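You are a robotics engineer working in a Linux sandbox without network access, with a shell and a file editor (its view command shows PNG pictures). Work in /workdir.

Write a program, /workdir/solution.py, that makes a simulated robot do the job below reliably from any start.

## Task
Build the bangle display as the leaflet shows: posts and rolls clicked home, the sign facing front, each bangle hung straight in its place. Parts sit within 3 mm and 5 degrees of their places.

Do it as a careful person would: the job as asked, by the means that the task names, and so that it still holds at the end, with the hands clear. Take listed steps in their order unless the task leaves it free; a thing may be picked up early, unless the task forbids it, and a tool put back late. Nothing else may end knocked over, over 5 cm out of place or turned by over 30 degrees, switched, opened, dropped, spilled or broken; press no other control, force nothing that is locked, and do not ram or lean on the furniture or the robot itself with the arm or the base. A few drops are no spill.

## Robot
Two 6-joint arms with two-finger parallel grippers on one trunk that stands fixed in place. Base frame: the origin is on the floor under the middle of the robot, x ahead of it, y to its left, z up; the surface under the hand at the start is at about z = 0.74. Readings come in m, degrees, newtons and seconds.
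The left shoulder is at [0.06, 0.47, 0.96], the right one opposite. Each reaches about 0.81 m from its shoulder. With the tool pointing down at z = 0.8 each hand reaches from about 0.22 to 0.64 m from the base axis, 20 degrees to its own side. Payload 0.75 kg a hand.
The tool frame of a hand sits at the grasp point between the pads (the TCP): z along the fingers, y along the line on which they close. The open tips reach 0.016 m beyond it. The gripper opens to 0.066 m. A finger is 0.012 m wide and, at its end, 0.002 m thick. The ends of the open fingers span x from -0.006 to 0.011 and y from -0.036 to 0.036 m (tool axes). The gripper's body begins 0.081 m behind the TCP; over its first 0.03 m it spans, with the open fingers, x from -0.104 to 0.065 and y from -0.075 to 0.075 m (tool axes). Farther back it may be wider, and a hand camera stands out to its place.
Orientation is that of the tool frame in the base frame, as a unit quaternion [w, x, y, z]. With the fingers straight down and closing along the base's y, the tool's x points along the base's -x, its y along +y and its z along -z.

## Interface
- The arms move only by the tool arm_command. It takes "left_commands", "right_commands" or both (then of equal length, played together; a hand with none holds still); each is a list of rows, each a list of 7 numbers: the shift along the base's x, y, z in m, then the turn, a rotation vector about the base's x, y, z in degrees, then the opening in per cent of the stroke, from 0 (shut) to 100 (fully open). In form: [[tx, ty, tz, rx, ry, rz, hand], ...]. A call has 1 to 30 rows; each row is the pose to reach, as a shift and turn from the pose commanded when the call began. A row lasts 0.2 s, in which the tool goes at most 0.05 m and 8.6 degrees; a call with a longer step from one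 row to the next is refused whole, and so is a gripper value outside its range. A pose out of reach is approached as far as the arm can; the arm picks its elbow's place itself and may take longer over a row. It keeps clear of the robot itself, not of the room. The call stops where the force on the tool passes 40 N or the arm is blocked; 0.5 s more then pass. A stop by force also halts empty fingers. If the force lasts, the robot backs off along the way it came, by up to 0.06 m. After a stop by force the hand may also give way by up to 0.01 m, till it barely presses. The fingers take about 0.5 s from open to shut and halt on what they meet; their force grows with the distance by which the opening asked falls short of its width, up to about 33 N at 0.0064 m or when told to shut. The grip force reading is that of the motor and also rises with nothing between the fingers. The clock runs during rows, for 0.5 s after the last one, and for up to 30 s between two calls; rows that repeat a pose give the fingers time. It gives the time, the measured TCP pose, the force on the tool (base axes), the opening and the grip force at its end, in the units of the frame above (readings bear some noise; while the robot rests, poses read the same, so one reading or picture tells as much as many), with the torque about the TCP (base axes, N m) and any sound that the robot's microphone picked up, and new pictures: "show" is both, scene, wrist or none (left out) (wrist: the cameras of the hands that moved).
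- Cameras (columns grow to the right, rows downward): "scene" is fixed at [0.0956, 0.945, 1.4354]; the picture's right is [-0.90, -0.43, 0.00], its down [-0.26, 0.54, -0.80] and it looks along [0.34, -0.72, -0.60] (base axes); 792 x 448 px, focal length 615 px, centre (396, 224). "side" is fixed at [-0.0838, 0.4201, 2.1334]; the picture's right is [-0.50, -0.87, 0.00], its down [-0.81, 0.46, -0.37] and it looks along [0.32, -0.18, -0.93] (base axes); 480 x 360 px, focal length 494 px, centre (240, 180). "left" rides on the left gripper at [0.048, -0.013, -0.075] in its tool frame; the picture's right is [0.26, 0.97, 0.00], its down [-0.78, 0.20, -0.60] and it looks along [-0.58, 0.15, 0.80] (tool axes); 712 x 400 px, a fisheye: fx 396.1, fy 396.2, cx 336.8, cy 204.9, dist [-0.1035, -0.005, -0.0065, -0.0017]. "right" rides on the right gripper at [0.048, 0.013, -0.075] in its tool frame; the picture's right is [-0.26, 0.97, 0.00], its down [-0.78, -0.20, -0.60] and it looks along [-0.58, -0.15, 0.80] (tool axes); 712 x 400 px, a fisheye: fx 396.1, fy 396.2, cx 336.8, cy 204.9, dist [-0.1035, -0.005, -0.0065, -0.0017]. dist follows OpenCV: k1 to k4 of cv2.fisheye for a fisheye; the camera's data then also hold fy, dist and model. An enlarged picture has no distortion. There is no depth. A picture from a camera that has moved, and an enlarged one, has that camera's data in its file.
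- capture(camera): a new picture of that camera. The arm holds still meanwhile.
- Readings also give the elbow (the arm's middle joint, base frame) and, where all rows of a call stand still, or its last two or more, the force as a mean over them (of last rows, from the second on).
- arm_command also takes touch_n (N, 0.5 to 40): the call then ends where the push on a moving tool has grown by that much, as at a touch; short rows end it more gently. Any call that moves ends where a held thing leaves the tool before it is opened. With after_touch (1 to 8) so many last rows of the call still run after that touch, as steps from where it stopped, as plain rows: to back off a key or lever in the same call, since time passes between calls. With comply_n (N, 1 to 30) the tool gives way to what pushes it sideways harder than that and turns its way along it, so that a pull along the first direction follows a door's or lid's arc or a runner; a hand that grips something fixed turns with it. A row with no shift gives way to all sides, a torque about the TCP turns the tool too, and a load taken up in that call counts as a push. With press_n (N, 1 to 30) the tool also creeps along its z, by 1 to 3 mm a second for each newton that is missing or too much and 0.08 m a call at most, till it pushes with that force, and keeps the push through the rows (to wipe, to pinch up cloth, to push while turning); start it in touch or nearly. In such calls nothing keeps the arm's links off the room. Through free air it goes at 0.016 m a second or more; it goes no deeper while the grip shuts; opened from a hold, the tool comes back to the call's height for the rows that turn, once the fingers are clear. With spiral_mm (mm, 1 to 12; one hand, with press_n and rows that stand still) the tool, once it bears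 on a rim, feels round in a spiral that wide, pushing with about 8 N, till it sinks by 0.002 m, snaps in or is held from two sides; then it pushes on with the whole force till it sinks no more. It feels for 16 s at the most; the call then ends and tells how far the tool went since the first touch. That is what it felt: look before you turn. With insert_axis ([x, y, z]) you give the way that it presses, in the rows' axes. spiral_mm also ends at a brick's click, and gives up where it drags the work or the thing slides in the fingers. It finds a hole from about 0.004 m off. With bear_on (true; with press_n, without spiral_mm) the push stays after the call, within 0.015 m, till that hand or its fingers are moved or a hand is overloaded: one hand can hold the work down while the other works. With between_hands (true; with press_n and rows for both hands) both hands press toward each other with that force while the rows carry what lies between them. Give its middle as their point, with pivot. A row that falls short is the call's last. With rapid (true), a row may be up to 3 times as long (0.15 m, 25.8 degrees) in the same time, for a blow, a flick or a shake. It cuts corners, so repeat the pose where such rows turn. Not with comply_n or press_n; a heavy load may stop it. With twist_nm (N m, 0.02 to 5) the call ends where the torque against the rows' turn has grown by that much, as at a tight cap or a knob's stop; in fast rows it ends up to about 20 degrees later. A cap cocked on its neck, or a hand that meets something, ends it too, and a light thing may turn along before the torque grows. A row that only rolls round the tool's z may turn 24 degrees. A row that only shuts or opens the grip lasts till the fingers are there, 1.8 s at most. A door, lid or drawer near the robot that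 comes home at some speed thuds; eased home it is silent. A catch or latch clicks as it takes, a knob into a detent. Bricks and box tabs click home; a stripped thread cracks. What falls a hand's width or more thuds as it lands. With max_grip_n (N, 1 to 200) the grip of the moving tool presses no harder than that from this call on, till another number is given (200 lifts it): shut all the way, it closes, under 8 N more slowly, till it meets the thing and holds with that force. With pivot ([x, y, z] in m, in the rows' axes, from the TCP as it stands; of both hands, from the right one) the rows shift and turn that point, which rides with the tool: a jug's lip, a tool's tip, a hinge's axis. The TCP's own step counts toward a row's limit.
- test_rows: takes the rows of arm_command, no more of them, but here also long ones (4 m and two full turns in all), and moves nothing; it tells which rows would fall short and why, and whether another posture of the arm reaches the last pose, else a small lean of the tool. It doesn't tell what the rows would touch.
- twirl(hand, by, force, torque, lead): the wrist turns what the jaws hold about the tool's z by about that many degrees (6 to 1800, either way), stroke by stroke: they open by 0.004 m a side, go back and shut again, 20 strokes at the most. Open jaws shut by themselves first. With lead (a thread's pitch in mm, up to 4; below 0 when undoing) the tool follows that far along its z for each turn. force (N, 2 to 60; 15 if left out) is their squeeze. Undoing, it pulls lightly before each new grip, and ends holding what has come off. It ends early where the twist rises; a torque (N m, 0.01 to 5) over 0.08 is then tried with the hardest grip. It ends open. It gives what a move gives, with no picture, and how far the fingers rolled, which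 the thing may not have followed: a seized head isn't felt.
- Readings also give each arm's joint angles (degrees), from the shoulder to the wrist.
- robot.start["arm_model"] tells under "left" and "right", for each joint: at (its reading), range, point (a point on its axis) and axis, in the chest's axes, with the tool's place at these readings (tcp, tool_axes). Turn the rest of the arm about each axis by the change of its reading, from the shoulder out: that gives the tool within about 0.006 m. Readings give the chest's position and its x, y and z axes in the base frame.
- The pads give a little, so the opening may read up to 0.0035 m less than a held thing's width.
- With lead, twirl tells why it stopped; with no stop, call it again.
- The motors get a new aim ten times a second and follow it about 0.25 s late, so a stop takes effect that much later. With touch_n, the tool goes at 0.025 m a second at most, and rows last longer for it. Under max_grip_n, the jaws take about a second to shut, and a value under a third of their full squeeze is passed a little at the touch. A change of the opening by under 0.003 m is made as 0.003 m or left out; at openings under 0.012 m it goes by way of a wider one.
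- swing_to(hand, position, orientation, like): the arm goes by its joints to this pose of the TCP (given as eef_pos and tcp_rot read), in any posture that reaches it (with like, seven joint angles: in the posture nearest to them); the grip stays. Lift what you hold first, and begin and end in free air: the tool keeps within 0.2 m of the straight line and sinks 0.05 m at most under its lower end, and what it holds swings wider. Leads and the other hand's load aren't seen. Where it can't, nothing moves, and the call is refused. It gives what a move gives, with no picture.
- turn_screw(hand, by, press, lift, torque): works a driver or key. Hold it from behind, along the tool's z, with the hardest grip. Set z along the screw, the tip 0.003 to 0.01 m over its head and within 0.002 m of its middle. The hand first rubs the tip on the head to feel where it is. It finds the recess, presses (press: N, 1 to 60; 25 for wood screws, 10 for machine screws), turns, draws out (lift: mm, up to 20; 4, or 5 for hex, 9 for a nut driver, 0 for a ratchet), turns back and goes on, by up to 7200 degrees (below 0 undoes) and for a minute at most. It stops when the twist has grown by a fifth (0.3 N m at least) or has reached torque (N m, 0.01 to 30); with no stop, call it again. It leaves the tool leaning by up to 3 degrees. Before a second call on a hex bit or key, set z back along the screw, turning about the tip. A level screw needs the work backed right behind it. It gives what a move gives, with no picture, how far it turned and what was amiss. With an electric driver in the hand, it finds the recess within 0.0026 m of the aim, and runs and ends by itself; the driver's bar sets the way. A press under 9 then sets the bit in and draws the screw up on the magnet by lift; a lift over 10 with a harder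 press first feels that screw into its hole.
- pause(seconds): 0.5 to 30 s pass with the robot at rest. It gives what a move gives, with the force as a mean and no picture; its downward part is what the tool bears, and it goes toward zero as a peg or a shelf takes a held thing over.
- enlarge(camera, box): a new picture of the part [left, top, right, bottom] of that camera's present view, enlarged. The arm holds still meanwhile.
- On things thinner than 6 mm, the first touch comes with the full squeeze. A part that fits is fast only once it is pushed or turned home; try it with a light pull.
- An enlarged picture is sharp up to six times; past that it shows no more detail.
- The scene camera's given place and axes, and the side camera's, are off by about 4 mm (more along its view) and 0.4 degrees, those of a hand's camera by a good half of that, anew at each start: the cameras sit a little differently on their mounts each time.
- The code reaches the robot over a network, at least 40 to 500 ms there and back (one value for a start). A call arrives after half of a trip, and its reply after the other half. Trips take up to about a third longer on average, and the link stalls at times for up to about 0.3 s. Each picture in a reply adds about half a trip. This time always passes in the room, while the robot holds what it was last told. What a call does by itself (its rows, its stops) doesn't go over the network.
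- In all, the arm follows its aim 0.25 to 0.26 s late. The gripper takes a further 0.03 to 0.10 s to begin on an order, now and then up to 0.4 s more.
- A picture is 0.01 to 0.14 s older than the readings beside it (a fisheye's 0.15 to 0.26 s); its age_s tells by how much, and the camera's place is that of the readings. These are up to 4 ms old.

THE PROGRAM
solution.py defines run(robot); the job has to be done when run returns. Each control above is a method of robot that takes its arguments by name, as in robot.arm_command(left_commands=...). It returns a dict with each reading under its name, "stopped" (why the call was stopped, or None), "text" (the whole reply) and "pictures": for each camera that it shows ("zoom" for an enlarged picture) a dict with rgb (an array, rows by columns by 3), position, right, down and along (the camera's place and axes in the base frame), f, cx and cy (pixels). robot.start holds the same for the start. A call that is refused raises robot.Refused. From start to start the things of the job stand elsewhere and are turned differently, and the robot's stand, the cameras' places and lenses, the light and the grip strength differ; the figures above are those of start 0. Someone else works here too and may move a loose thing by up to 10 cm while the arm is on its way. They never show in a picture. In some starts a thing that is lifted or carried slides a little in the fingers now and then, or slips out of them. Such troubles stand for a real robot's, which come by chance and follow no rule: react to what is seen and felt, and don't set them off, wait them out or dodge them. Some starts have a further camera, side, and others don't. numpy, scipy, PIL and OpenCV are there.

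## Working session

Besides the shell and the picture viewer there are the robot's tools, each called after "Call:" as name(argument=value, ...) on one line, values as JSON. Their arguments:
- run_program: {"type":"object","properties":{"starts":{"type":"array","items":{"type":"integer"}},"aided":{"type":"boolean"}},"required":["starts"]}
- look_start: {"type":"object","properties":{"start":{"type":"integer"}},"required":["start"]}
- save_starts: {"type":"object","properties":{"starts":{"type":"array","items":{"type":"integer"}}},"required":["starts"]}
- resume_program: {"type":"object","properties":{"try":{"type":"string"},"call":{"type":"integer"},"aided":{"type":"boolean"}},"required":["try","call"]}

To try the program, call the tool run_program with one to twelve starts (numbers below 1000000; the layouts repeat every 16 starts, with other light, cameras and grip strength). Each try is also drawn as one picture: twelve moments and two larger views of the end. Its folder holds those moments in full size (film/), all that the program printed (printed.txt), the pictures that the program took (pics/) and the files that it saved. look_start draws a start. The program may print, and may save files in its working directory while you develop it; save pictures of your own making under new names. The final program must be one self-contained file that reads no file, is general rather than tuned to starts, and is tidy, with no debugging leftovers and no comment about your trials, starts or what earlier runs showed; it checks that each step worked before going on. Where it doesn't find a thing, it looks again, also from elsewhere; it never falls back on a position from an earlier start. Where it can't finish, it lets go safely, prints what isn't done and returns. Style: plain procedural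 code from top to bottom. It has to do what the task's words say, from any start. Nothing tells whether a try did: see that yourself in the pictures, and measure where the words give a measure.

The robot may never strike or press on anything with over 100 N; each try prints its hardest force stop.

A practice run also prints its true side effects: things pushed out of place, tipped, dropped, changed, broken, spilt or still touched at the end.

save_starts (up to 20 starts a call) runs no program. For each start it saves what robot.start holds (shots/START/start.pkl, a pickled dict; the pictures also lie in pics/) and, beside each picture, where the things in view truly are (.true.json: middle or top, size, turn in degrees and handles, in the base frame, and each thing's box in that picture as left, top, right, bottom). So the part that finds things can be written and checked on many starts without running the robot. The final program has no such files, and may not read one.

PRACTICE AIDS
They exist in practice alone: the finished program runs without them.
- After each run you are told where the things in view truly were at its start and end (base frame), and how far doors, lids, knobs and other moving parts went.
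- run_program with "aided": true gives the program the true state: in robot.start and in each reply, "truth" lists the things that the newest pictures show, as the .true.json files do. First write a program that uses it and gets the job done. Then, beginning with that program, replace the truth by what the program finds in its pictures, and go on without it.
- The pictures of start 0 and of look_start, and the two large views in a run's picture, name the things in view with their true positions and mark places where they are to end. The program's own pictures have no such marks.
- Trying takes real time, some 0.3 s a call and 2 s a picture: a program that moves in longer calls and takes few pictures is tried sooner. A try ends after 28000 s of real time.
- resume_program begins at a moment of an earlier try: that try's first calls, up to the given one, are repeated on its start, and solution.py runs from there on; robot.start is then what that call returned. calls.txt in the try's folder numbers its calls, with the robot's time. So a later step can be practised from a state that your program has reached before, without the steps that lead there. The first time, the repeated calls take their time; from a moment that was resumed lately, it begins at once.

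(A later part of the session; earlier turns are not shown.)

Call:
run_program(starts=[3], aided=true)

```text
start 3: the program ran to its end; ended at 135 s after 54 calls; force stops 0; side effects: none; picture: runs/009_start3/film.png
truly, at the start (base frame, m): orange bangle middle [0.299, -0.16, 0.745], turned -83.0 degrees; blue bangle middle [0.26, 0.15, 0.745], turned -94.0 degrees; pink bangle middle [0.394, -0.364, 0.745], turned -116.0 degrees; green bangle middle [0.396, 0.38, 0.745], turned -167.0 degrees; name sign middle [0.314, 0.007, 0.76], turned -28.0 degrees; short post middle [0.388, 0.205, 0.747], turned 179.0 degrees; black roll middle [0.477, 0.217, 0.759], turned -119.0 degrees; tall post middle [0.481, -0.235, 0.748], turned 0.0 degrees; cream roll middle [0.545, -0.193, 0.759], turned -77.0 degrees; marble plinth middle [0.455, 0.0, 0.752], turned -90.0 degrees
truly, at the end (base frame, m): orange bangle middle [0.299, -0.16, 0.745], turned -83.0 degrees; blue bangle middle [0.26, 0.15, 0.745], turned -94.0 degrees; pink bangle middle [0.394, -0.364, 0.745], turned -116.0 degrees; green bangle middle [0.396, 0.38, 0.745], turned -167.0 degrees; name sign middle [0.314, 0.007, 0.76], turned -28.0 degrees; short post middle [0.388, 0.205, 0.747], turned 179.0 degrees; black roll middle [0.477, 0.217, 0.759], turned -119.0 degrees; tall post middle [0.481, -0.235, 0.748], turned 0.0 degrees; cream roll middle [0.545, -0.193, 0.759], turned -77.0 degrees; marble plinth middle [0.455, 0.0, 0.752], turned -90.0 degrees; leaflet middle [0.723, 0.246, 0.873], turned -104.0 degrees
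```

```bash
cd /workdir && cat runs/009_start3/log.txt
```

```text
  0 survey t=0
  2  swing right
  4  swing left
 16  anchor left True 0.99 [-0.74  4.97  6.38]mm [-1.82  1.07 -0.14]deg 
 16  anchor left False 0.00 [0. 0. 0.]mm [0. 0. 0.]deg o016_001
 16  anchor left True 0.94 [-3.73 -4.72 -4.89]mm [-0.38  0.29  1.  ]deg 
 16  anchor right True 1.00 [-8.41 -4.72  0.13]mm [-0.78  1.74  0.67]deg 
 28  anchor right False 0.00 [-0. -0.  0.]mm [0. 0. 0.]deg o028_002
 36  anchor right False 0.00 [0. 0. 0.]mm [0. 0. 0.]deg o036_003
 36  found plinth [449.  -2. 752.] [-6. -2.  0.]
 36  found leaflet [721. 247. 872.] [-2.  1. -0.]
 36  found sign [310.   5. 760.] [-4. -2.  0.]
 36  found tall post [ 472. -241.  748.] [-9. -6.  0.]
 36  found short post [380. 206. 747.] [-8.  1.  0.]
 36  found black roll [475. 220. 759.] [-2.  3.  0.]
 36  found cream roll [ 529. -197.  759.] [-16.  -4.   0.]
 36  found orange bangle [ 292. -163.  745.] [-7. -3. -0.]
 36  found green bangle [394. 384. 745.] [-2.  4. -0.]
 36  found pink bangle [ 385. -366.  745.] [-9. -2. -0.]
 36  found blue bangle [259. 150. 745.] [-1. -0. -0.]
 36  left [ 0.28  0.27 -0.03 -2.43 -0.24 -1.66] [-1.25  3.35  3.05]mm [-0.03  0.13  0.05]deg
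 36  right [-0.18  0.18  0.17 -0.43  1.72 -0.94] [-1.07 -0.74  0.33]mm [-0.03 -0.03 -0.03]deg
 36 build_in sign t=106
 36  locate sign t=106
 38   refine sign 1 0.21 [-4.78  0.92  1.02]mm [ 0.03  0.18 -0.88]deg o038_004
 38   refine sign 1 0.21 [-4.69  0.8   1.16]mm [-0.    0.12 -1.04]deg o038_005
 38   refine sign 1 0.20 [-4.65  1.04  0.83]mm [ 0.02  0.13 -0.82]deg o038_006
 38   refine sign 1 0.21 [-4.79  0.77  1.23]mm [ 0.03  0.17 -1.04]deg o038_007
 38   refine sign 1 0.10 [-0.23  5.5   1.27]mm [ 0.04  0.08 -2.81]deg o038_008
 38   refine sign 1 0.10 [1.15 5.81 0.4 ]mm [ 0.   -0.06 -2.98]deg o038_009
 38   refine sign 1 0.09 [1.53 4.57 1.29]mm [ 0.02  0.08 -2.78]deg o038_010
 38   refine sign 1 0.10 [-0.71  6.79  0.34]mm [ 0.01 -0.04 -2.97]deg o038_011
 41   refine sign 1 0.09 [-0.1  -0.08  0.43]mm [-0.02  0.2  -1.23]deg o041_012
 41   refine sign 1 0.08 [ 0.2  -0.11 -0.31]mm [-0.01  0.21 -0.69]deg o041_013
 41   refine sign 1 0.09 [ 0.09  1.56 -0.54]mm [-0.01  0.23 -0.76]deg o041_014
 41   refine sign 1 0.09 [-0.32  1.81 -0.38]mm [-0.01  0.28 -1.56]deg o041_015
 41   refine sign 1 0.03 [ 3.98 -0.4  -0.8 ]mm [ 0.05  0.03 -0.81]deg o041_016
 41   refine sign 1 0.02 [ 4.19 -0.27 -0.15]mm [-0.08 -0.05 -0.41]deg o041_017
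 41   refine sign 1 0.02 [ 4.18 -0.37  0.26]mm [-0.05 -0.02  0.8 ]deg o041_018
 41   refine sign 1 0.02 [ 4.03 -0.02 -0.37]mm [-0.05  0.   -0.76]deg o041_019
 44   refine sign 1 0.18 [-7.78  2.9   1.68]mm [-0.08  0.04 -0.69]deg o044_020
 44   refine sign 1 0.17 [-7.81  3.25  2.08]mm [-0.08  0.01 -0.62]deg o044_021
 44   refine sign 1 0.16 [-7.79  3.29  2.22]mm [-0.06  0.06 -0.61]deg o044_022
 44   refine sign 1 0.17 [-7.98  3.74  1.51]mm [-0.21 -0.19 -0.09]deg o044_023
 44   refine sign 1 0.09 [-5.17  3.48 -0.46]mm [-0.11  0.01  1.74]deg o044_024
 44   refine sign 1 0.09 [-5.4   4.75 -0.51]mm [-0.15 -0.02  2.  ]deg o044_025
 44   refine sign 1 0.08 [-5.33  4.43 -0.18]mm [-0.09  0.01  2.1 ]deg o044_026
 44   refine sign 1 0.09 [-5.05  3.08 -0.16]mm [-0.03  0.03  1.97]deg o044_027
 47   refine sign 1 0.13 [ 4.91  5.35 -1.73]mm [-0.21  0.23 -0.22]deg o047_028
 47   refine sign 1 0.13 [ 4.35  6.34 -1.66]mm [-0.2   0.23  0.6 ]deg o047_029
 47   refine sign 1 0.14 [ 5.28  5.01 -2.08]mm [-0.13  0.27 -0.25]deg o047_030
 47   refine sign 1 0.14 [ 5.19  4.98 -1.81]mm [-0.18  0.22 -0.47]deg o047_031
 47   refine sign 1 0.03 [ 0.56 -0.4  -0.97]mm [0.11 0.08 1.91]deg o047_032
 47   refine sign 1 0.03 [ 0.74  0.86 -0.91]mm [0.17 0.09 0.47]deg o047_033
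 47   refine sign 1 0.04 [ 0.9   1.88 -0.6 ]mm [0.04 0.04 0.54]deg o047_034
 47   refine sign 1 0.03 [ 0.68  0.28 -0.85]mm [0.12 0.09 0.75]deg o047_035
 49   refine sign 1 0.20 [-5.53  2.13  1.02]mm [-0.05 -0.01 -4.1 ]deg o049_036
 49   refine sign 1 0.20 [-5.51  1.95  1.15]mm [-0.04 -0.02 -4.17]deg o049_037
 49   refine sign 1 0.21 [-6.53 -0.45  2.63]mm [0.1  0.24 0.27]deg o049_038
 49   refine sign 1 0.21 [-6.72 -0.19  2.49]mm [0.11 0.28 0.3 ]deg o049_039
 49   refine sign 1 0.10 [-5.02  1.01 -0.31]mm [-0.06 -0.03  0.49]deg o049_040
 49   refine sign 1 0.10 [-5.06  0.85 -0.13]mm [-0.05  0.01  0.3 ]deg o049_041
 49   refine sign 1 0.09 [-5.09  0.84  0.02]mm [-0.01  0.01  0.26]deg o049_042
 49   refine sign 1 0.09 [-5.16  1.33 -0.22]mm [-0.11 -0.05  0.39]deg o049_043
 51   refine sign 1 0.06 [-6.02  1.44 -0.08]mm [ 0.02  0.19 -1.57]deg o051_044
 51   refine sign 1 0.04 [-5.74  0.4  -0.43]mm [ 0.01  0.2  -0.71]deg o051_045
 51   refine sign 1 0.04 [-5.73  0.97 -0.07]mm [-0.02  0.2  -0.81]deg o051_046
 51   refine sign 1 0.03 [-5.83 -0.35  0.44]mm [-0.02  0.16 -0.46]deg o051_047
 51   refine sign 1 0.02 [ 0.71  1.01 -0.41]mm [ 0.01  0.01 -0.2 ]deg o051_048
 51   refine sign 1 0.03 [ 1.43  0.54 -0.34]mm [ 0.02 -0.    0.49]deg o051_049
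 51   refine sign 1 0.03 [ 0.62  0.82 -0.02]mm [-0.14 -0.07 -0.37]deg o051_050
 51   refine sign 1 0.02 [ 0.75 -0.   -0.53]mm [0.06 0.06 0.91]deg o051_051
 53   refine sign 1 0.16 [-3.88  2.17  1.33]mm [-0.07 -0.1  -2.81]deg o053_052
 53   refine sign 1 0.17 [-3.94  2.02  1.46]mm [-0.06 -0.08 -2.79]deg o053_053
 53   refine sign 1 0.17 [-3.95  2.11  1.42]mm [-0.05 -0.05 -2.69]deg o053_054
 53   refine sign 1 0.18 [-4.07  2.93  0.35]mm [-0.08 -0.06 -2.2 ]deg o053_055
 53   refine sign 1 0.07 [-0.48  1.09  0.07]mm [-0.09 -0.04 -0.75]deg o053_056
 53   refine sign 1 0.09 [-0.3   0.08 -0.14]mm [ 0.07  0.03 -1.09]deg o053_057
 53   refine sign 1 0.08 [-0.12 -0.55 -0.22]mm [ 0.02  0.   -1.13]deg o053_058
 53   refine sign 1 0.07 [-0.39  0.41  0.48]mm [-0.01 -0.03 -0.98]deg o053_059
 54   SETBACK the sign is not to be found
 54 Traceback (most recent call last):
  File "solution.py", line 1670, in run
    try: (globals().get('experiment') or _run)(Spy(robot))
         ~~~~~~~~~~~~~~~~~~~~~~~~~~~~~~~~~~~~~^^^^^^^^^^^^
  File "solution.py", line 1582, in run
    build_in(robot, name)
    ~~~~~~~~^^^^^^^^^^^^^
  File "solution.py", line 1616, in g
    try: return f(*a, **k)
                ~^^^^^^^^^
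  File "solution.py", line 1608, in g
    r = f(*a, **k)
  File "solution.py", line 1552, in build_in
    locate(robot, name)
    ~~~~~~^^^^^^^^^^^^^
  File "solution.py", line 1616, in g
    try: return f(*a, **k)
                ~^^^^^^^^^
  File "solution.py", line 1356, in locate
    raise Setback(f"the {name} is not to be found")
<run_path>.Setback: the sign is not to be found

 54 end t=129 real 160 cpu 10 ['plinth']
```

```bash
cd /workdir && ls && wc -l src/*.py dev/*.py && cat src/a_head.py src/b_shapes.py
```

```text
dev
pics
runs
shots
solution.py
src
start0
    95 src/a_head.py
   143 src/b_shapes.py
   199 src/c_arm.py
   242 src/d_vision.py
   299 src/e_plan.py
   406 src/f_find.py
   198 src/g_job.py
    19 dev/an1.py
     3 dev/an10.py
    24 dev/an11.py
    10 dev/an12.py
    41 dev/an13.py
    27 dev/an14.py
    28 dev/an15.py
    11 dev/an16.py
    12 dev/an17.py
    25 dev/an2.py
    21 dev/an3.py
    26 dev/an4.py
    33 dev/an5.py
    14 dev/an6.py
    31 dev/an7.py
     9 dev/an8.py
     9 dev/an9.py
    47 dev/ex1.py
    32 dev/ex2.py
    22 dev/ex3.py
    19 dev/ex4.py
    31 dev/exlib.py
    91 dev/hooks.py
    27 dev/kin0.py
    43 dev/lib.py
    24 dev/plan_test.py
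    28 dev/rect.py
    83 dev/vis0.py
  2372 total
"""Builds the bangle display: sign, posts, rolls, then the four bangles."""
import cv2
import numpy as np
from scipy.spatial import ConvexHull
from scipy.spatial.transform import Rotation

# ---------------------------------------------------------------- poses

X, Y, Z = np.eye(3)
MM, DEG = 0.001, np.pi / 180
RANDOM = np.random.default_rng(0)


class Setback(Exception):
    """A step did not come off as planned."""


def pose(R=np.eye(3), p=(0, 0, 0)):
    T = np.zeros(np.broadcast_shapes(np.shape(R)[:-2], np.shape(p)[:-1]) + (4, 4))
    T[..., :3, :3], T[..., :3, 3], T[..., 3, 3] = R, p, 1
    return T


def shift(*p):
    return pose(p=p)


def turn(vector):
    return Rotation.from_rotvec(vector).as_matrix()


def about(axis, angle):
    """Turns about x, y or z (0, 1 or 2) by one angle or many."""
    R, i, j = np.zeros(np.shape(angle) + (3, 3)), (axis + 1) % 3, (axis + 2) % 3
    R[..., axis, axis], R[..., i, i], R[..., j, i] = 1, np.cos(angle), np.sin(angle)
    R[..., j, j], R[..., i, j] = R[..., i, i], -R[..., j, i]
    return R


def turn_of(R):
    return Rotation.from_matrix(R[:3, :3]).as_rotvec()


def inverse(T):
    R = np.swapaxes(T[..., :3, :3], -1, -2)
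    return pose(R, -(R @ T[..., :3, 3:])[..., 0])


def carry(T, points):
    """The points as placed by one pose, or by each of many."""
    return np.asarray(points) @ np.swapaxes(T[..., :3, :3], -1, -2) + (T[:3, 3] if T.ndim == 2 else T[..., None, :3, 3])


def unit(v):
    return v / (np.linalg.norm(v, axis=-1, keepdims=True) + 1e-12)


def axes(y, z):
    z = unit(np.asarray(z, float))
    x = unit(np.cross(y, z))
    return np.stack([x, np.cross(z, x), z], -1)


def moved(T, offset):
    return pose(T[..., :3, :3], T[..., :3, 3] + offset)


def twisted(T, twist, pivot):
    """T shifted by twist[:3] and turned by twist[3:] about the pivot, all in base axes."""
    R = turn(twist[3:])
    return pose(R @ T[:3, :3], pivot + twist[:3] + R @ (T[:3, 3] - pivot))


def twist_between(A, B, pivot=None):
    pivot = A[:3, 3] if pivot is None else pivot
    D = B @ inverse(A)
    return np.r_[carry(D, pivot) - pivot, turn_of(D)]


def apart(A, B):
    twist = twist_between(A, B)
    return np.linalg.norm(twist[:3]), np.linalg.norm(twist[3:])


def between(A, B, share):
    return twisted(A, twist_between(A, B) * share, A[:3, 3])


def spread(metres, radians):
    return np.diag(np.r_[np.ones(3) * metres, np.ones(3) * radians] ** 2)


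def ramp(value, low, high):
    return np.clip((value - low) / (high - low), 0, 1)

# ---------------------------------------------------------------- shapes (given in mm)

TABLE = 0.74
RING, TUBE, ROLL = 0.034, 0.0048, 0.013


def solid(corners, colour):
    """A convex solid: its edges, the two faces at each edge, all its face planes and its box."""
    corners = np.asarray(corners, float) * MM
    hull = ConvexHull(corners)
    planes = hull.equations
    edges = np.array([(face[k - 1], face[k - 2], i, j)
                      for i, (face, beside) in enumerate(zip(hull.simplices, hull.neighbors))
                      for k, j in enumerate(beside) if j > i and planes[i, :3] @ planes[j, :3] < 0.99999])
    return dict(kind="solid", colour=colour, a=corners[edges[:, 0]], b=corners[edges[:, 1]],
                one=planes[edges[:, 2]], other=planes[edges[:, 3]], planes=np.unique(planes.round(7), axis=0),
                centre=(corners.max(0) + corners.min(0)) / 2, half=np.ptp(corners, axis=0) / 2)


def slab(levels, colour="black"):
    """Levels: height, from x, to x, from y, to y."""
    return solid([(x, y, z) for z, x0, x1, y0, y1 in levels for x in (x0, x1) for y in (y0, y1)], colour)


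def block(levels, colour="black"):
    """Levels: height, size along x, size along y."""
    return slab([(z, -a / 2, a / 2, -b / 2, b / 2) for z, a, b in levels], colour)


def box(x0, x1, y0, y1, z0, z1):
    return slab([(z0, x0, x1, y0, y1), (z1, x0, x1, y0, y1)])


def hole(x, a, b, z, facing=1):
    rim = np.array([(x - a / 2, -b / 2, z), (x + a / 2, -b / 2, z), (x + a / 2, b / 2, z), (x - a / 2, b / 2, z)]) * MM
    return dict(kind="hole", a=rim, b=np.roll(rim, -1, 0), facing=facing)


def post(a, b, length):
    return [block([(0, a - 3, b - 3), (2, a, b), (length - 10, a, b)], "wood"),
            block([(length - 10, a - 5, b - 4), (length - 2, a - 5, b - 4), (length, a - 8, b - 7)], "wood")]


def roll(colour, a, b):
    around = np.arange(24) * 15 * DEG
    bar = [(r * np.cos(t), y, 25 + r * np.sin(t)) for y, r in ((-80, 11), (-78, 13), (78, 13), (80, 11)) for t in around]
    return [solid(bar, colour), block([(0, 23.5, 29.7), (14, 23.5, 29.7)], "wood"), hole(0, a - 4.4, b - 3.4, 0, -1)]


def bangle(colour):
    return [dict(kind="ring", colour=colour, middle=about(1, np.arange(48) * 7.5 * DEG) @ X * RING,
                 centre=np.zeros(3), half=np.array([RING, 0, RING]) + TUBE)]


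def beads_in(shapes, extra=0.0):
    """Balls (x, y, z, radius) that fill the shapes."""
    beads = []
    for shape in shapes:
        if shape["kind"] == "ring":
            beads += [(*p, TUBE + extra) for p in shape["middle"][::2]]
        elif shape["kind"] == "solid":
            radius = shape["half"].min()
            rows = [np.linspace(c - h + radius, c + h - radius, int(np.ceil((h - radius) / radius * 1.3 - 0.1)) + 1)
                    for c, h in zip(shape["centre"], shape["half"])]
            beads += [(x, y, z, radius + extra) for x in rows[0] for y in rows[1] for z in rows[2]]
    return np.array(beads)


def finger_beads(side):
    beads = []
    for z in (14.8, 12, 8.5, 4, -2, -9, -17, -27, -38, -50, -64):
        x0, x1, y0, y1 = (np.interp(-z, -FINGER[:, 0], FINGER[:, k]) for k in range(1, 5))
        radius = (y1 - y0) / 2
        beads += [(x, side * (y0 + radius), z, radius) for x in np.linspace(x0 + radius, x1 - radius, 3)]
    return np.array(beads) * MM


def distance(shape, points):
    if shape["kind"] == "ring":
        return np.hypot(np.hypot(points[:, 0], points[:, 2]) - RING, points[:, 1]) - TUBE
    beyond = abs(points - shape["centre"]) - shape["half"]
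    return np.maximum(np.linalg.norm(beyond.clip(0), axis=1) + beyond.max(1).clip(max=0),
                      (points @ shape["planes"][:, :3].T + shape["planes"][:, 3]).max(1))


def clearance(centres, radii, things, enough=0.03):
    """For each set of beads, how far it stays off the things, which are pairs of shapes and pose."""
    least = np.full(len(centres), enough)
    middles = centres.mean(1)
    spans = (np.linalg.norm(centres - middles[:, None], axis=2) + radii).max(1, initial=0) + enough
    for shapes, T in things:
        back = inverse(T)
        for shape in shapes:
            if shape["kind"] == "hole":
                continue
            sets = np.flatnonzero((abs(carry(back, middles) - shape["centre"]) - shape["half"]).max(1) < spans)
            if len(sets):
                local = carry(back, centres[sets])
                i, j = np.nonzero((abs(local - shape["centre"]) - shape["half"]).max(2) < radii + enough)
                np.minimum.at(least, sets[i], distance(shape, local[i, j]) - radii[j])
    return least


# Parts are given as they stand in the display: x to the back, y to the left, z up.
SHAPES = {
    "plinth": [block([(0, 140, 170), (24, 140, 170)], "marble"),
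               hole(-54, 12.8, 81, 24), hole(-20, 14.6, 18.7, 24), hole(45, 16.6, 24.7, 24)],
    "leaflet": [slab([(0, -96.5, 96.5, -210, 210), (265, 38, 41, -210, 210)], "marble")],
    "sign": [block([(0, 12, 80), (40, 12, 80)], "purple")],
    "tall post": post(16, 24, 175),
    "short post": post(14, 18, 100),
    "black roll": roll("black", 14, 18),
    "cream roll": roll("cream", 16, 24),
    **{colour + " bangle": bangle(colour) for colour in ("blue", "orange", "green", "pink")},
}
BEADS = {name: beads_in(shapes) for name, shapes in SHAPES.items()}

# The leaflet's steps in order: each part, what carries it, and its seat on that.
HANG = 0.025 + ROLL + TUBE - RING
STEPS = {
    "sign": ("plinth", (-0.054, 0, 0.009)),
    "short post": ("plinth", (-0.020, 0, 0.009)),
    "tall post": ("plinth", (0.045, 0, 0.009)),
    "black roll": ("short post", (0, 0, 0.090)),
    "cream roll": ("tall post", (0, 0, 0.165)),
    "blue bangle": ("black roll", (0, -0.047, HANG)),
    "orange bangle": ("black roll", (0, 0.047, HANG)),
    "green bangle": ("cream roll", (0, -0.047, HANG)),
    "pink bangle": ("cream roll", (0, 0.047, HANG)),
}

# The robot: a shut finger as slab levels, the rest of the hand, the arm's links and its stand.
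FINGER = np.array([(15.5, -2, 10, 0, 1.4), (-12, -11.5, 15.5, 2.3, 13.5), (-35, -19.7, 20, 4.3, 23.5),
                   (-48, -25, 30, 5.5, 26), (-62, -20, 24, 7, 26), (-74, -18, 21, 7, 26)])
FINGERS = {side: [slab(FINGER[a:b] * [1, 1, 1, side, side]) for a, b in ((0, 3), (2, 6))] for side in (-1, 1)}
BODY = [box(-30, 30, -77, 77, -106, -74), box(-110, -38, -27, 27, -143, -93), box(28, 68, -27, 27, -104, -68),
        box(-40, 40, -40, 40, -228, -104)]
LINK = [box(-35, 35, -35, 35, -30, 320)]
STAND = [box(-200, 185, -700, 700, 600, 835), box(-20, 140, 390, 550, 835, 1000), box(-20, 140, -550, -390, 835, 1000)]
BODY_BEADS = beads_in(BODY, 0.007)
FINGER_BEADS = np.r_[finger_beads(-1), finger_beads(1)]
```

```bash
cd /workdir && cat src/c_arm.py src/d_vision.py
```

```text
# ---------------------------------------------------------------- the arms

OTHER = {"left": "right", "right": "left"}
SIDE = {"left": 1, "right": -1}
SHOULDER = {hand: np.array([0.06, 0.47 * side, 0.96]) for hand, side in SIDE.items()}
UPPER, CRANK, FORE, REACH = np.hypot(0.05955, 0.3), np.arctan2(0.05955, 0.3), 0.3, 0.1997
LOW = np.array([-168, -95, 5, -168, -98, -168]) * DEG
HIGH = np.array([168, 67, 160, 168, 112, 168]) * DEG
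FRICTION = np.array([0.26, 0.73, 0.52, 0.2, 0.2, 0.36]) * DEG
PLAY = np.array([0.07, 0.07, 0.07, 0.3, 0.25, 0.3]) * DEG
DROOP = np.array([0, 0.185, 0.185, 1.2, 1.0, 0]) * DEG
STIFFNESS = np.array([43, 265, 227, 10.4, 37, 10.4])
OPEN = 0.066

ARM = {}       # for each hand: its posture, command, calibration and load
PLACES = {}    # the pose of each thing that has been found
BUILT = []     # the plinth and the parts that sit in their places
STATE = {}     # the table's colour for each camera, the calibration's doubt, the last sounds


def chain(hand, q):
    """A point on each joint, each joint's axis and the tool's pose, for one posture or many."""
    q = np.moveaxis(q, -1, 0)
    waist = about(2, q[0])
    fore = waist @ about(1, q[1] + q[2])
    rolled = fore @ about(2, q[3])
    R = rolled @ about(1, q[4]) @ about(2, q[5])
    elbow = SHOULDER[hand] + (waist @ about(1, q[1] + CRANK))[..., 2] * UPPER
    shoulder, wrist = SHOULDER[hand] + 0 * elbow, elbow + fore[..., 2] * FORE
    points = np.stack([shoulder, shoulder, elbow, wrist, wrist, wrist], -2)
    lines = np.stack([waist[..., 2], waist[..., 1], waist[..., 1], fore[..., 2], rolled[..., 1], R[..., 2]], -2)
    return points, lines, pose(R, wrist + R[..., 2] * REACH)


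def unchain(hand, T):
    """Both postures of the wrist for each tool pose; not a number where it is out of reach."""
    x, y, z = np.moveaxis(T[..., :3, 3] - T[..., :3, 2] * REACH - SHOULDER[hand], -1, 0)
    span, rise, waist = np.sqrt(x * x + y * y + z * z), np.arctan2(np.hypot(x, y), z), np.arctan2(y, x)
    span = np.where((span > 0.1) & (span < UPPER + FORE), span, np.nan)
    upper = rise - np.arccos((UPPER ** 2 + span ** 2 - FORE ** 2) / (2 * UPPER * span))
    fore = rise + np.arccos((FORE ** 2 + span ** 2 - UPPER ** 2) / (2 * FORE * span))
    M = about(1, -fore) @ about(2, -waist) @ T[..., :3, :3]
    return np.stack([np.stack([waist, upper - CRANK, fore - upper + CRANK,
                               np.arctan2(s * M[..., 1, 2], s * M[..., 0, 2]), s * np.arccos(M[..., 2, 2].clip(-1, 1)),
                               np.arctan2(s * M[..., 2, 1], -s * M[..., 2, 0])], -1) for s in (1, -1)], -2)


def tool(hand, q=None):
    """Where the tool truly is at a posture, by the calibration."""
    arm = ARM[hand]
    return arm["base"] @ chain(hand, (arm["q"] if q is None else q) + arm["offsets"])[2]


def postures(hand, T):
    q = unchain(hand, inverse(ARM[hand]["base"]) @ T) - ARM[hand]["offsets"]
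    fine = ((q > LOW) & (q < HIGH)).all(-1) & (q[..., 2] > CRANK + 14 * DEG)
    return np.where(fine[..., None], q, np.nan)


def posture(hand, T, near):
    """The posture for that pose which follows on from the one given."""
    q = postures(hand, T)
    gaps = np.nan_to_num(abs(q - near).max(1), nan=9)
    if gaps.min() > 50 * DEG:
        raise Setback("a pose is out of reach")
    return q[gaps.argmin()]


def levers(hand, q, point):
    """The twist about the point that each joint gives, as columns."""
    points, lines, _ = chain(hand, q)
    return np.c_[np.cross(lines, point - points), lines].T


def sag(hand, q):
    points, lines, T = chain(hand, q)
    loads = ((0.8, points[1:3].mean(0), 2), (0.6, points[2:4].mean(0), 3), (0.7, points[3] + 0.07 * T[:3, 2], 5))
    return DROOP * sum((np.cross(place - points, -9.81 * mass * Z) * lines).sum(1) * (np.arange(6) < joints)
                       for mass, place, joints in loads)


def read_tool(reply, hand):
    w, x, y, z = reply[hand + "_tcp_rot"]
    return pose(Rotation.from_quat([x, y, z, w]).as_matrix(), reply[hand + "_eef_pos"])


def note(reply):
    """Takes over the readings of a reply."""
    for hand, arm in ARM.items():
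        s = -SIDE[hand]
        q = np.radians(reply[hand + "_joint angles"])[[0, 1, 3, 4, 5, 6]] * [s, 1, 1, s, 1, s]
        T = read_tool(reply, hand)
        J = levers(hand, q, T[:3, 3]) * np.repeat([1, 0.2], 3)[:, None]
        miss = twist_between(chain(hand, q)[2], T) * np.repeat([1, 0.2], 3)
        arm["q"] = q + np.linalg.solve(J.T @ J + 0.002 * np.eye(6), J.T @ miss)
        arm["width"], arm["force"] = reply[hand + "_width"], np.array(reply[hand + "_contact_force"])
        if arm["held"]:
            PLACES[arm["held"]] = tool(hand) @ inverse(arm["grasp"])
    STATE["heard"] += reply["text"]


def check(hand, reply):
    """Raises a setback if the move was stopped or the load is gone."""
    arm = ARM[hand]
    note(reply)
    if reply["stopped"]:
        arm["aim"], arm["adrift"] = arm["q"] - sag(hand, arm["q"]), True
    for each in ARM.values():
        if each["held"] and each["width"] < 0.003:
            each["held"], name = None, each["held"]
            raise Setback(f"the {name} slipped out")
    if reply["stopped"]:
        raise Setback(f"the {hand} arm was stopped: {reply['stopped']}")


def play(robot, hand, aims, opening=None):
    """Commands these postures, one a row, in as many calls as it takes."""
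    arm = ARM[hand]
    arm["opening"] = arm["opening"] if opening is None else float(np.clip(opening, 0, OPEN))
    steps = [arm["aim"]]
    for aim in aims:
        metres, radians = apart(chain(hand, steps[-1])[2], chain(hand, aim)[2])
        steps += list(np.linspace(steps[-1], aim, int(max(metres / 0.044, radians / (7.8 * DEG))) + 2)[1:])
    while len(steps) > 1:
        start, rows = chain(hand, steps[0])[2], []
        for aim in steps[1:31]:
            twist = twist_between(start, chain(hand, aim)[2])
            rows.append([*map(float, twist[:3]), *map(float, twist[3:] / DEG), 100 * arm["opening"] / OPEN])
            if np.linalg.norm(twist[3:]) > 150 * DEG:
                break
        steps = steps[len(rows):]
        try:
            reply = robot.arm_command(**{hand + "_commands": rows})
        except robot.Refused as refusal:
            raise Setback(f"a move was refused: {refusal}")
        arm["aim"] = steps[0]
        check(hand, reply)


def swing(robot, hand, q):
    """Goes by the joints to a posture, which also fixes the commanded pose anew."""
    aim, s = q - sag(hand, q), -SIDE[hand]
    T = chain(hand, aim)[2]
    like = np.insert(aim * [s, 1, 1, s, 1, s] / DEG, 2, 0)
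    try:
        reply = robot.swing_to(hand=hand, position=T[:3, 3].tolist(), like=like.tolist(),
                               orientation=np.roll(Rotation.from_matrix(T[:3, :3]).as_quat(), 1).tolist())
    except robot.Refused as refusal:
        raise Setback(f"a swing was refused: {refusal}")
    ARM[hand].update(aim=aim, adrift=False)
    check(hand, reply)


def led(hand, path):
    """The commands that keep the arm on a path, leading each joint by its friction and sag."""
    arm, aims = ARM[hand], []
    for before, q in zip(path, path[1:]):
        arm["way"] = np.where(abs(q - before) > 0.004 * DEG, np.sign(q - before), arm["way"])
        lead = FRICTION * arm["way"] - sag(hand, q) + arm["trim"]
        aims += [q + lead] if aims else [before + lead, q + lead]
    return aims + aims[-1:]


def pressing(hand, q, point, force):
    """What to add to a command so that the arm bears on the point with that force."""
    return levers(hand, q, point)[:3].T @ force / STIFFNESS


def line(hand, q, T, step):
    """Postures along the straight way from a posture to a tool pose."""
    start, path = tool(hand, q), [q]
    metres, radians = apart(start, T)
    for share in np.linspace(0, 1, int(max(metres, radians * 0.15) / step) + 2)[1:]:
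        path.append(posture(hand, between(start, T, share), path[-1]))
    return path


def glide(robot, hand, T, step=0.008, opening=None):
    path = line(hand, ARM[hand]["q"], T, step)
    play(robot, hand, led(hand, path), opening)
    return path[-1]


def settle(robot, hand, q, within):
    """Trims the command until the tool rests that close to the posture's pose."""
    arm = ARM[hand]
    for _ in range(3):
        metres, radians = apart(tool(hand), tool(hand, q))
        if metres < within and radians < 1.2 * DEG:
            return
        miss = q - arm["q"]
        arm["trim"] += miss.clip(-0.6 * DEG, 0.6 * DEG) * np.where(miss * arm["way"] > 0, 0.9, 0.4)
        play(robot, hand, led(hand, [arm["q"], q]))


def grip(robot, hand, opening):
    play(robot, hand, [ARM[hand]["aim"]] * 3, opening)



# ---------------------------------------------------------------- fitting shapes to pictures

# Ranges of greenness, warmth and lightness (logarithms), each taken against the table's.
COLOURS = {
    "marble": ((-0.25, -0.065), (-0.22, 0.33), (-0.75, 2)),
    "cream": ((-0.25, -0.055), (-0.08, 0.40), (-0.70, 2)),
    "black": ((-0.28, -0.055), (-0.30, 0.30), (-5, -0.40)),
    "wood": ((-0.18, 0.10), (0.33, 1.05), (-2, 2)),
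    "purple": ((-2, -0.30), (-0.60, -0.03), (-3, 2)),
    "pink": ((-2, -0.30), (0.0, 1.20), (-3, 2)),
    "orange": ((-0.45, 0.55), (0.90, 5), (-3, 2)),
    "green": ((0.17, 3), (-0.10, 1.70), (-3, 2)),
    "blue": ((-0.20, 0.35), (-3, -0.26), (-3, 2)),
    "table": ((-0.05, 0.10), (-0.28, 0.28), (-3, 2)),
}


def prepare(picture, table_colour=None):
    """Adds the colour layers; returns the table's colour, against which they are taken."""
    rgb = picture["rgb"].astype(np.float32)
    r, g, b = np.moveaxis(np.log(cv2.GaussianBlur(rgb, (0, 0), 0.6) + 6), 2, 0)
    tone = np.dstack([g - (r + b) / 2, r - b, (r + g + b) / 3])
    table = (tone[..., 0] > 0.09) & (tone[..., 0] < 0.35) & (abs(tone[..., 1]) < 0.45) & (tone[..., 2] > 4)
    if table.mean() > 0.04 or table_colour is None:
        table_colour = np.median(tone[table], axis=0) if table.any() else np.array([0.13, 0, 5])
    picture["tone"] = tone - table_colour.astype(np.float32)
    picture["lab"] = cv2.cvtColor(rgb / 255, cv2.COLOR_RGB2Lab)
    picture["layers"] = {}
    return table_colour


def layer(picture, colour):
    """How much each pixel looks like that colour, from 0 to 1."""
    if colour not in picture["layers"]:
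        like = 1
        for k, ((low, high), soft) in enumerate(zip(COLOURS[colour], (0.025, 0.08, 0.2))):
            value = picture["tone"][..., k]
            like = like * ramp(value, low - soft, low + soft) * ramp(-value, -high - soft, -high + soft)
        picture["layers"][colour] = like.astype(np.float32)
    return picture["layers"][colour]


def project(picture, points):
    x, y, z = np.moveaxis(carry(inverse(picture["T"]), points), -1, 0)
    if "dist" in picture:
        off = np.maximum(np.hypot(x, y), 1e-9)
        angle = np.arctan2(off, z)
        bent = np.minimum(angle, 1.2) ** 2
        scale = angle * np.polyval(np.r_[picture["dist"][::-1], 1], bent) / off
    else:
        scale = 1 / np.maximum(z, 1e-3)
    return np.stack([picture["cx"] - 0.5 + picture["f"] * scale * x,
                     picture["cy"] - 0.5 + picture.get("fy", picture["f"]) * scale * y], -1)


def sample(image, pixels, outside=0):
    pixels = pixels.astype(np.float32).reshape((-1, pixels.shape[-2], 2) if pixels.ndim > 2 else (-1, 1, 2))
    return cv2.remap(image, pixels[..., 0], pixels[..., 1], cv2.INTER_LINEAR, borderValue=outside)


def screened(shape, eye, points, margin):
    """Which of the points lie behind the shape, grown by the margin, as seen from the eye (or each from its own)."""
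    if shape["kind"] == "hole":
        return np.zeros(len(points), bool)
    rays = points - eye
    if shape["kind"] == "ring":
        ahead = shape["middle"][:, None] - eye
        along = (ahead * rays).sum(2) / (rays ** 2).sum(1)
        miss = np.linalg.norm(along[..., None] * rays - ahead, axis=2)
        return ((miss < TUBE + margin) & (along > 0) & (along < 1 - 2 * TUBE / np.linalg.norm(rays, axis=1))).any(0)
    normals, offsets = shape["planes"][:, :3], shape["planes"][:, 3]
    slope = rays @ normals.T
    meet = (margin - eye @ normals.T - offsets) / np.where(abs(slope) < 1e-12, 1e-12, slope)
    return np.where(slope < 0, meet, 0).max(1).clip(0) < np.where(slope >= 0, meet, 1).min(1).clip(max=1)


def in_sight(eye, points, things, margin):
    seen, eye = np.ones(len(points), bool), np.broadcast_to(eye, points.shape)
    for shapes, T in things:
        eyes, local = carry(inverse(T), eye), carry(inverse(T), points)
        for shape in shapes:
            if shape["kind"] != "hole":
                rays, ahead = local - eyes, shape["centre"] - eyes
                along = ((ahead * rays).sum(1) / (rays ** 2).sum(1)).clip(0, 1)
                near = seen & (np.linalg.norm(along[:, None] * rays - ahead, axis=1) < np.linalg.norm(shape["half"]) + 0.01)
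                if near.any():
                    seen[near] = ~screened(shape, eyes[near], local[near], margin)
    return seen


def unhidden(picture, things, grow):
    """1 for the pixels that none of the things covers."""
    covered = np.zeros(picture["rgb"].shape[:2], np.uint8)
    for shapes, T in things:
        for shape in shapes:
            if shape["kind"] == "ring":
                thick = 2 * TUBE * picture["f"] / np.linalg.norm(T[:3, 3] - picture["T"][:3, 3])
                pixels = project(picture, carry(T, shape["middle"])).clip(-3000, 3000).astype(np.int32)
                cv2.polylines(covered, [pixels], True, 1, int(thick) + 1)
            elif shape["kind"] == "solid":
                points = carry(T, np.linspace(shape["a"], shape["b"], 8).reshape(-1, 3))
                points = points[unit(points - picture["T"][:3, 3]) @ picture["T"][:3, 2] > 0.2]
                if len(points):
                    cv2.fillConvexPoly(covered, cv2.convexHull(project(picture, points).astype(np.int32)), 1)
    return 1 - cv2.dilate(covered, np.ones((2 * int(grow * picture["f"]) + 1,) * 2)).astype(np.float32)


def outline(shape, eye, step):
    """Points on the shape's visible edges, the way each runs, the way out, and which are folds."""
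    if shape["kind"] == "ring":
        middle = shape["middle"]
        way = unit(np.roll(middle, -1, 0) - np.roll(middle, 1, 0))
        out = unit(np.cross(way, middle - eye))
        keep = np.tile(abs((way * unit(middle - eye)).sum(1)) < 0.97, 2)
        points, out = np.r_[middle + TUBE * out, middle - TUBE * out], np.r_[out, -out]
        return points[keep], np.r_[way, way][keep], out[keep], np.zeros(keep.sum(), bool)
    if shape["kind"] == "hole":
        keep = np.full(4, (eye[2] - shape["a"][0, 2]) * shape["facing"] > 0.15 * np.linalg.norm(eye - shape["a"][0]))
        out, fold = np.cross(Z, shape["b"] - shape["a"]), ~keep
        step = step / 2
    else:
        one, other = (shape[k][:, :3] @ eye + shape[k][:, 3] > 0 for k in ("one", "other"))
        fold = one & other & ((shape["one"][:, :3] * shape["other"][:, :3]).sum(1) < 0.3)
        keep, out = fold | (one ^ other), shape["one"][:, :3] + shape["other"][:, :3]
    a, b = shape["a"][keep], shape["b"][keep]
    marks = np.r_[0, np.cumsum(np.linalg.norm(b - a, axis=1))]
    at = np.arange(step / 2, marks[-1], step)
    k = np.searchsorted(marks, at) - 1
    way = unit(b - a)[k]
    return a[k] + way * (at - marks[k])[:, None], way, out[keep][k], fold[keep][k]


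def edge_profiles(picture, group, others, reach):
    """For points on the group's edges: how much the picture looks like that edge, across it.

    group and others are lists of (shapes, pose); the others only screen the group.
    """
    eye = picture["T"][:3, 3]
    across = np.arange(-reach - 3, reach + 3.01, 0.5)
    found = []
    for shapes, T in group:
        step = max(np.linalg.norm(eye - T[:3, 3]) * 3.5 / picture["f"], 0.0012)
        for shape in shapes:
            points, way, out, fold = outline(shape, carry(inverse(T), eye), step)
            points, way, out = carry(T, points), way @ T[:3, :3].T, out @ T[:3, :3].T
            if not len(points):
                continue
            keep = sample(picture["free"], project(picture, points)).ravel() > 0.99
            keep[keep] = in_sight(eye, points[keep], group, -0.0002) & in_sight(eye, points[keep], others, 0.0015)
            if not keep.any():
                continue
            points, way, out, fold = points[keep], way[keep], out[keep], fold[keep]
            pixel = project(picture, points)
            along = unit(project(picture, points + 1e-4 * way) - pixel)
            normal = along[:, ::-1] * [1, -1]
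            normal *= np.sign(((project(picture, points + 1e-4 * out) - pixel) * normal).sum(1))[:, None]
            line = pixel[:, None] + across[:, None] * normal[:, None]
            lab = sum(sample(picture["lab"], line + k * along[:, None]) for k in (-1.3, 0, 1.3)) / 3
            change = (lab[:, 8:-4] + lab[:, 7:-5] - lab[:, 5:-7] - lab[:, 4:-8]) / 2
            strength = np.linalg.norm(change * [1, 1.3, 1.3], axis=2)
            if shape["kind"] == "hole":
                trust = (change[..., 0] < 0) * 1.0
            else:
                like = sample(layer(picture, shape["colour"]), line)
                inside = np.maximum(like[:, :-12], like[:, 2:-10])
                beyond = np.minimum(like[:, 12:], like[:, 10:-2])
                trust = np.where(fold[:, None], 0.5 * np.minimum(inside, beyond),
                                 (0.1 + 0.9 * inside) * (1 - 0.6 * beyond))
            trust = trust * (sample(picture["free"], line)[:, 6:-6] > 0.5)
            found.append((points, pixel, normal, strength, trust * strength / (strength + 5), fold))
    return [np.concatenate(column) for column in zip(*found)]


def edge_slopes(picture, points, pixel, normal, pivot):
    """How far each edge point goes across its edge, in pixels, for each part of a twist."""
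    pull = np.stack([((project(picture, points + 1e-5 * e) - pixel) * normal).sum(1) / 1e-5 for e in np.eye(3)], 1)
    return np.hstack([pull, np.cross(points - pivot, pull)])


def best_twist(scores, slopes, middle, doubt, reach):
    """The twist that lays most points on edges, by a random search that narrows down."""
    rows, width = np.arange(len(scores))[:, None], scores.shape[1]
    root, weigh = np.linalg.cholesky(doubt), np.linalg.inv(doubt)
    tries = middle + RANDOM.normal(size=(1200, 6)) @ root.T * 1.2
    tries[0] = 0
    for blur in (reach / 4, reach / 6, reach / 9, reach / 14, reach / 20):
        wide = cv2.dilate(scores.astype(np.float32), np.ones((1, 2 * int(blur) + 1)))
        wide = np.pad(cv2.GaussianBlur(wide, (8 * int(blur + 1) + 1, 1), 1 + blur), ((0, 0), (1, 1)))
        place = (2 * slopes @ tries.T + width / 2 + 1).astype(int).clip(0, width + 1)
        merit = wide[rows, place].mean(0) - 0.002 * (((tries - middle) @ weigh) * (tries - middle)).sum(1)
        best = tries[np.argsort(-merit)[:30]]
        scatter = np.linalg.inv(weigh * 3 + slopes.T @ slopes / len(slopes) / (0.5 * blur + 0.3) ** 2)
        tries = np.r_[best, np.repeat(best, 20, 0) + RANDOM.normal(size=(600, 6)) @ np.linalg.cholesky(scatter).T]
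    return best[0]


def fit(pictures, group, others, doubt, pivot):
    """Moves the group as a whole onto its edges in the pictures.

    doubt is the covariance of its twist about the pivot. Returns the motion, the share of the
    outline that was found, and the doubt that is left.
    """
    motion, reach, left, share = pose(), 40.0, doubt, 0.0
    weigh = np.linalg.inv(doubt)
    for stage in range(5):
        placed = [(shapes, motion @ T) for shapes, T in group]
        centre = carry(motion, pivot)
        parts = []
        for picture in pictures:
            found = edge_profiles(picture, placed, others + picture["screens"], reach)
            if found:
                parts.append([edge_slopes(picture, *found[:3], centre), *found[3:]])
        if sum(len(part[0]) for part in parts) < 10:
            return pose(), 0.0, doubt
        slopes, strength, scores, fold = (np.concatenate(column) for column in zip(*parts))
        back = -twist_between(pose(), motion, pivot)
        if stage < 2:
            search = doubt if stage == 0 else doubt / 6
            width = float(np.clip(2.5 * np.sqrt(((slopes @ search) * slopes).sum(1).mean()), 5, reach))
            few = slice(None, None, len(slopes) // 350 + 1)
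            twist = best_twist(scores[few], slopes[few], back if stage == 0 else back / 3, search, width)
            reach = 14.0 if stage == 0 else 4.0
        else:
            across = np.arange(-reach, reach + 0.01, 0.5)[1:-1]
            peak = (strength[:, 1:-1] >= strength[:, :-2]) & (strength[:, 1:-1] > strength[:, 2:])
            rows = np.arange(len(slopes))
            k = (peak * scores[:, 1:-1] * np.exp(-0.5 * (across / 2) ** 2)).argmax(1)
            a, b, c = (strength[rows, k + i] for i in range(3))
            gap = across[k] + 0.25 * np.clip((a - c) / np.minimum(a - 2 * b + c, -1e-6), -1, 1)
            score = scores[rows, k + 1] * peak[rows, k]
            twist = np.zeros(6)
            for _ in range(5):
                miss = gap - slopes @ twist
                weight = score / (1 + (miss / 1.2) ** 2) ** 2
                known = slopes.T @ (slopes * weight[:, None]) * 0.5
                left = np.linalg.inv(known + weigh)
                twist = left @ (slopes.T @ (weight * gap) * 0.5 + weigh @ back)
            share = ((abs(miss) < 1.5) & (score > 0.2))[~fold].mean() if not fold.all() else 0.0
        motion = twisted(motion, twist, centre)
    return motion, share, left
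```

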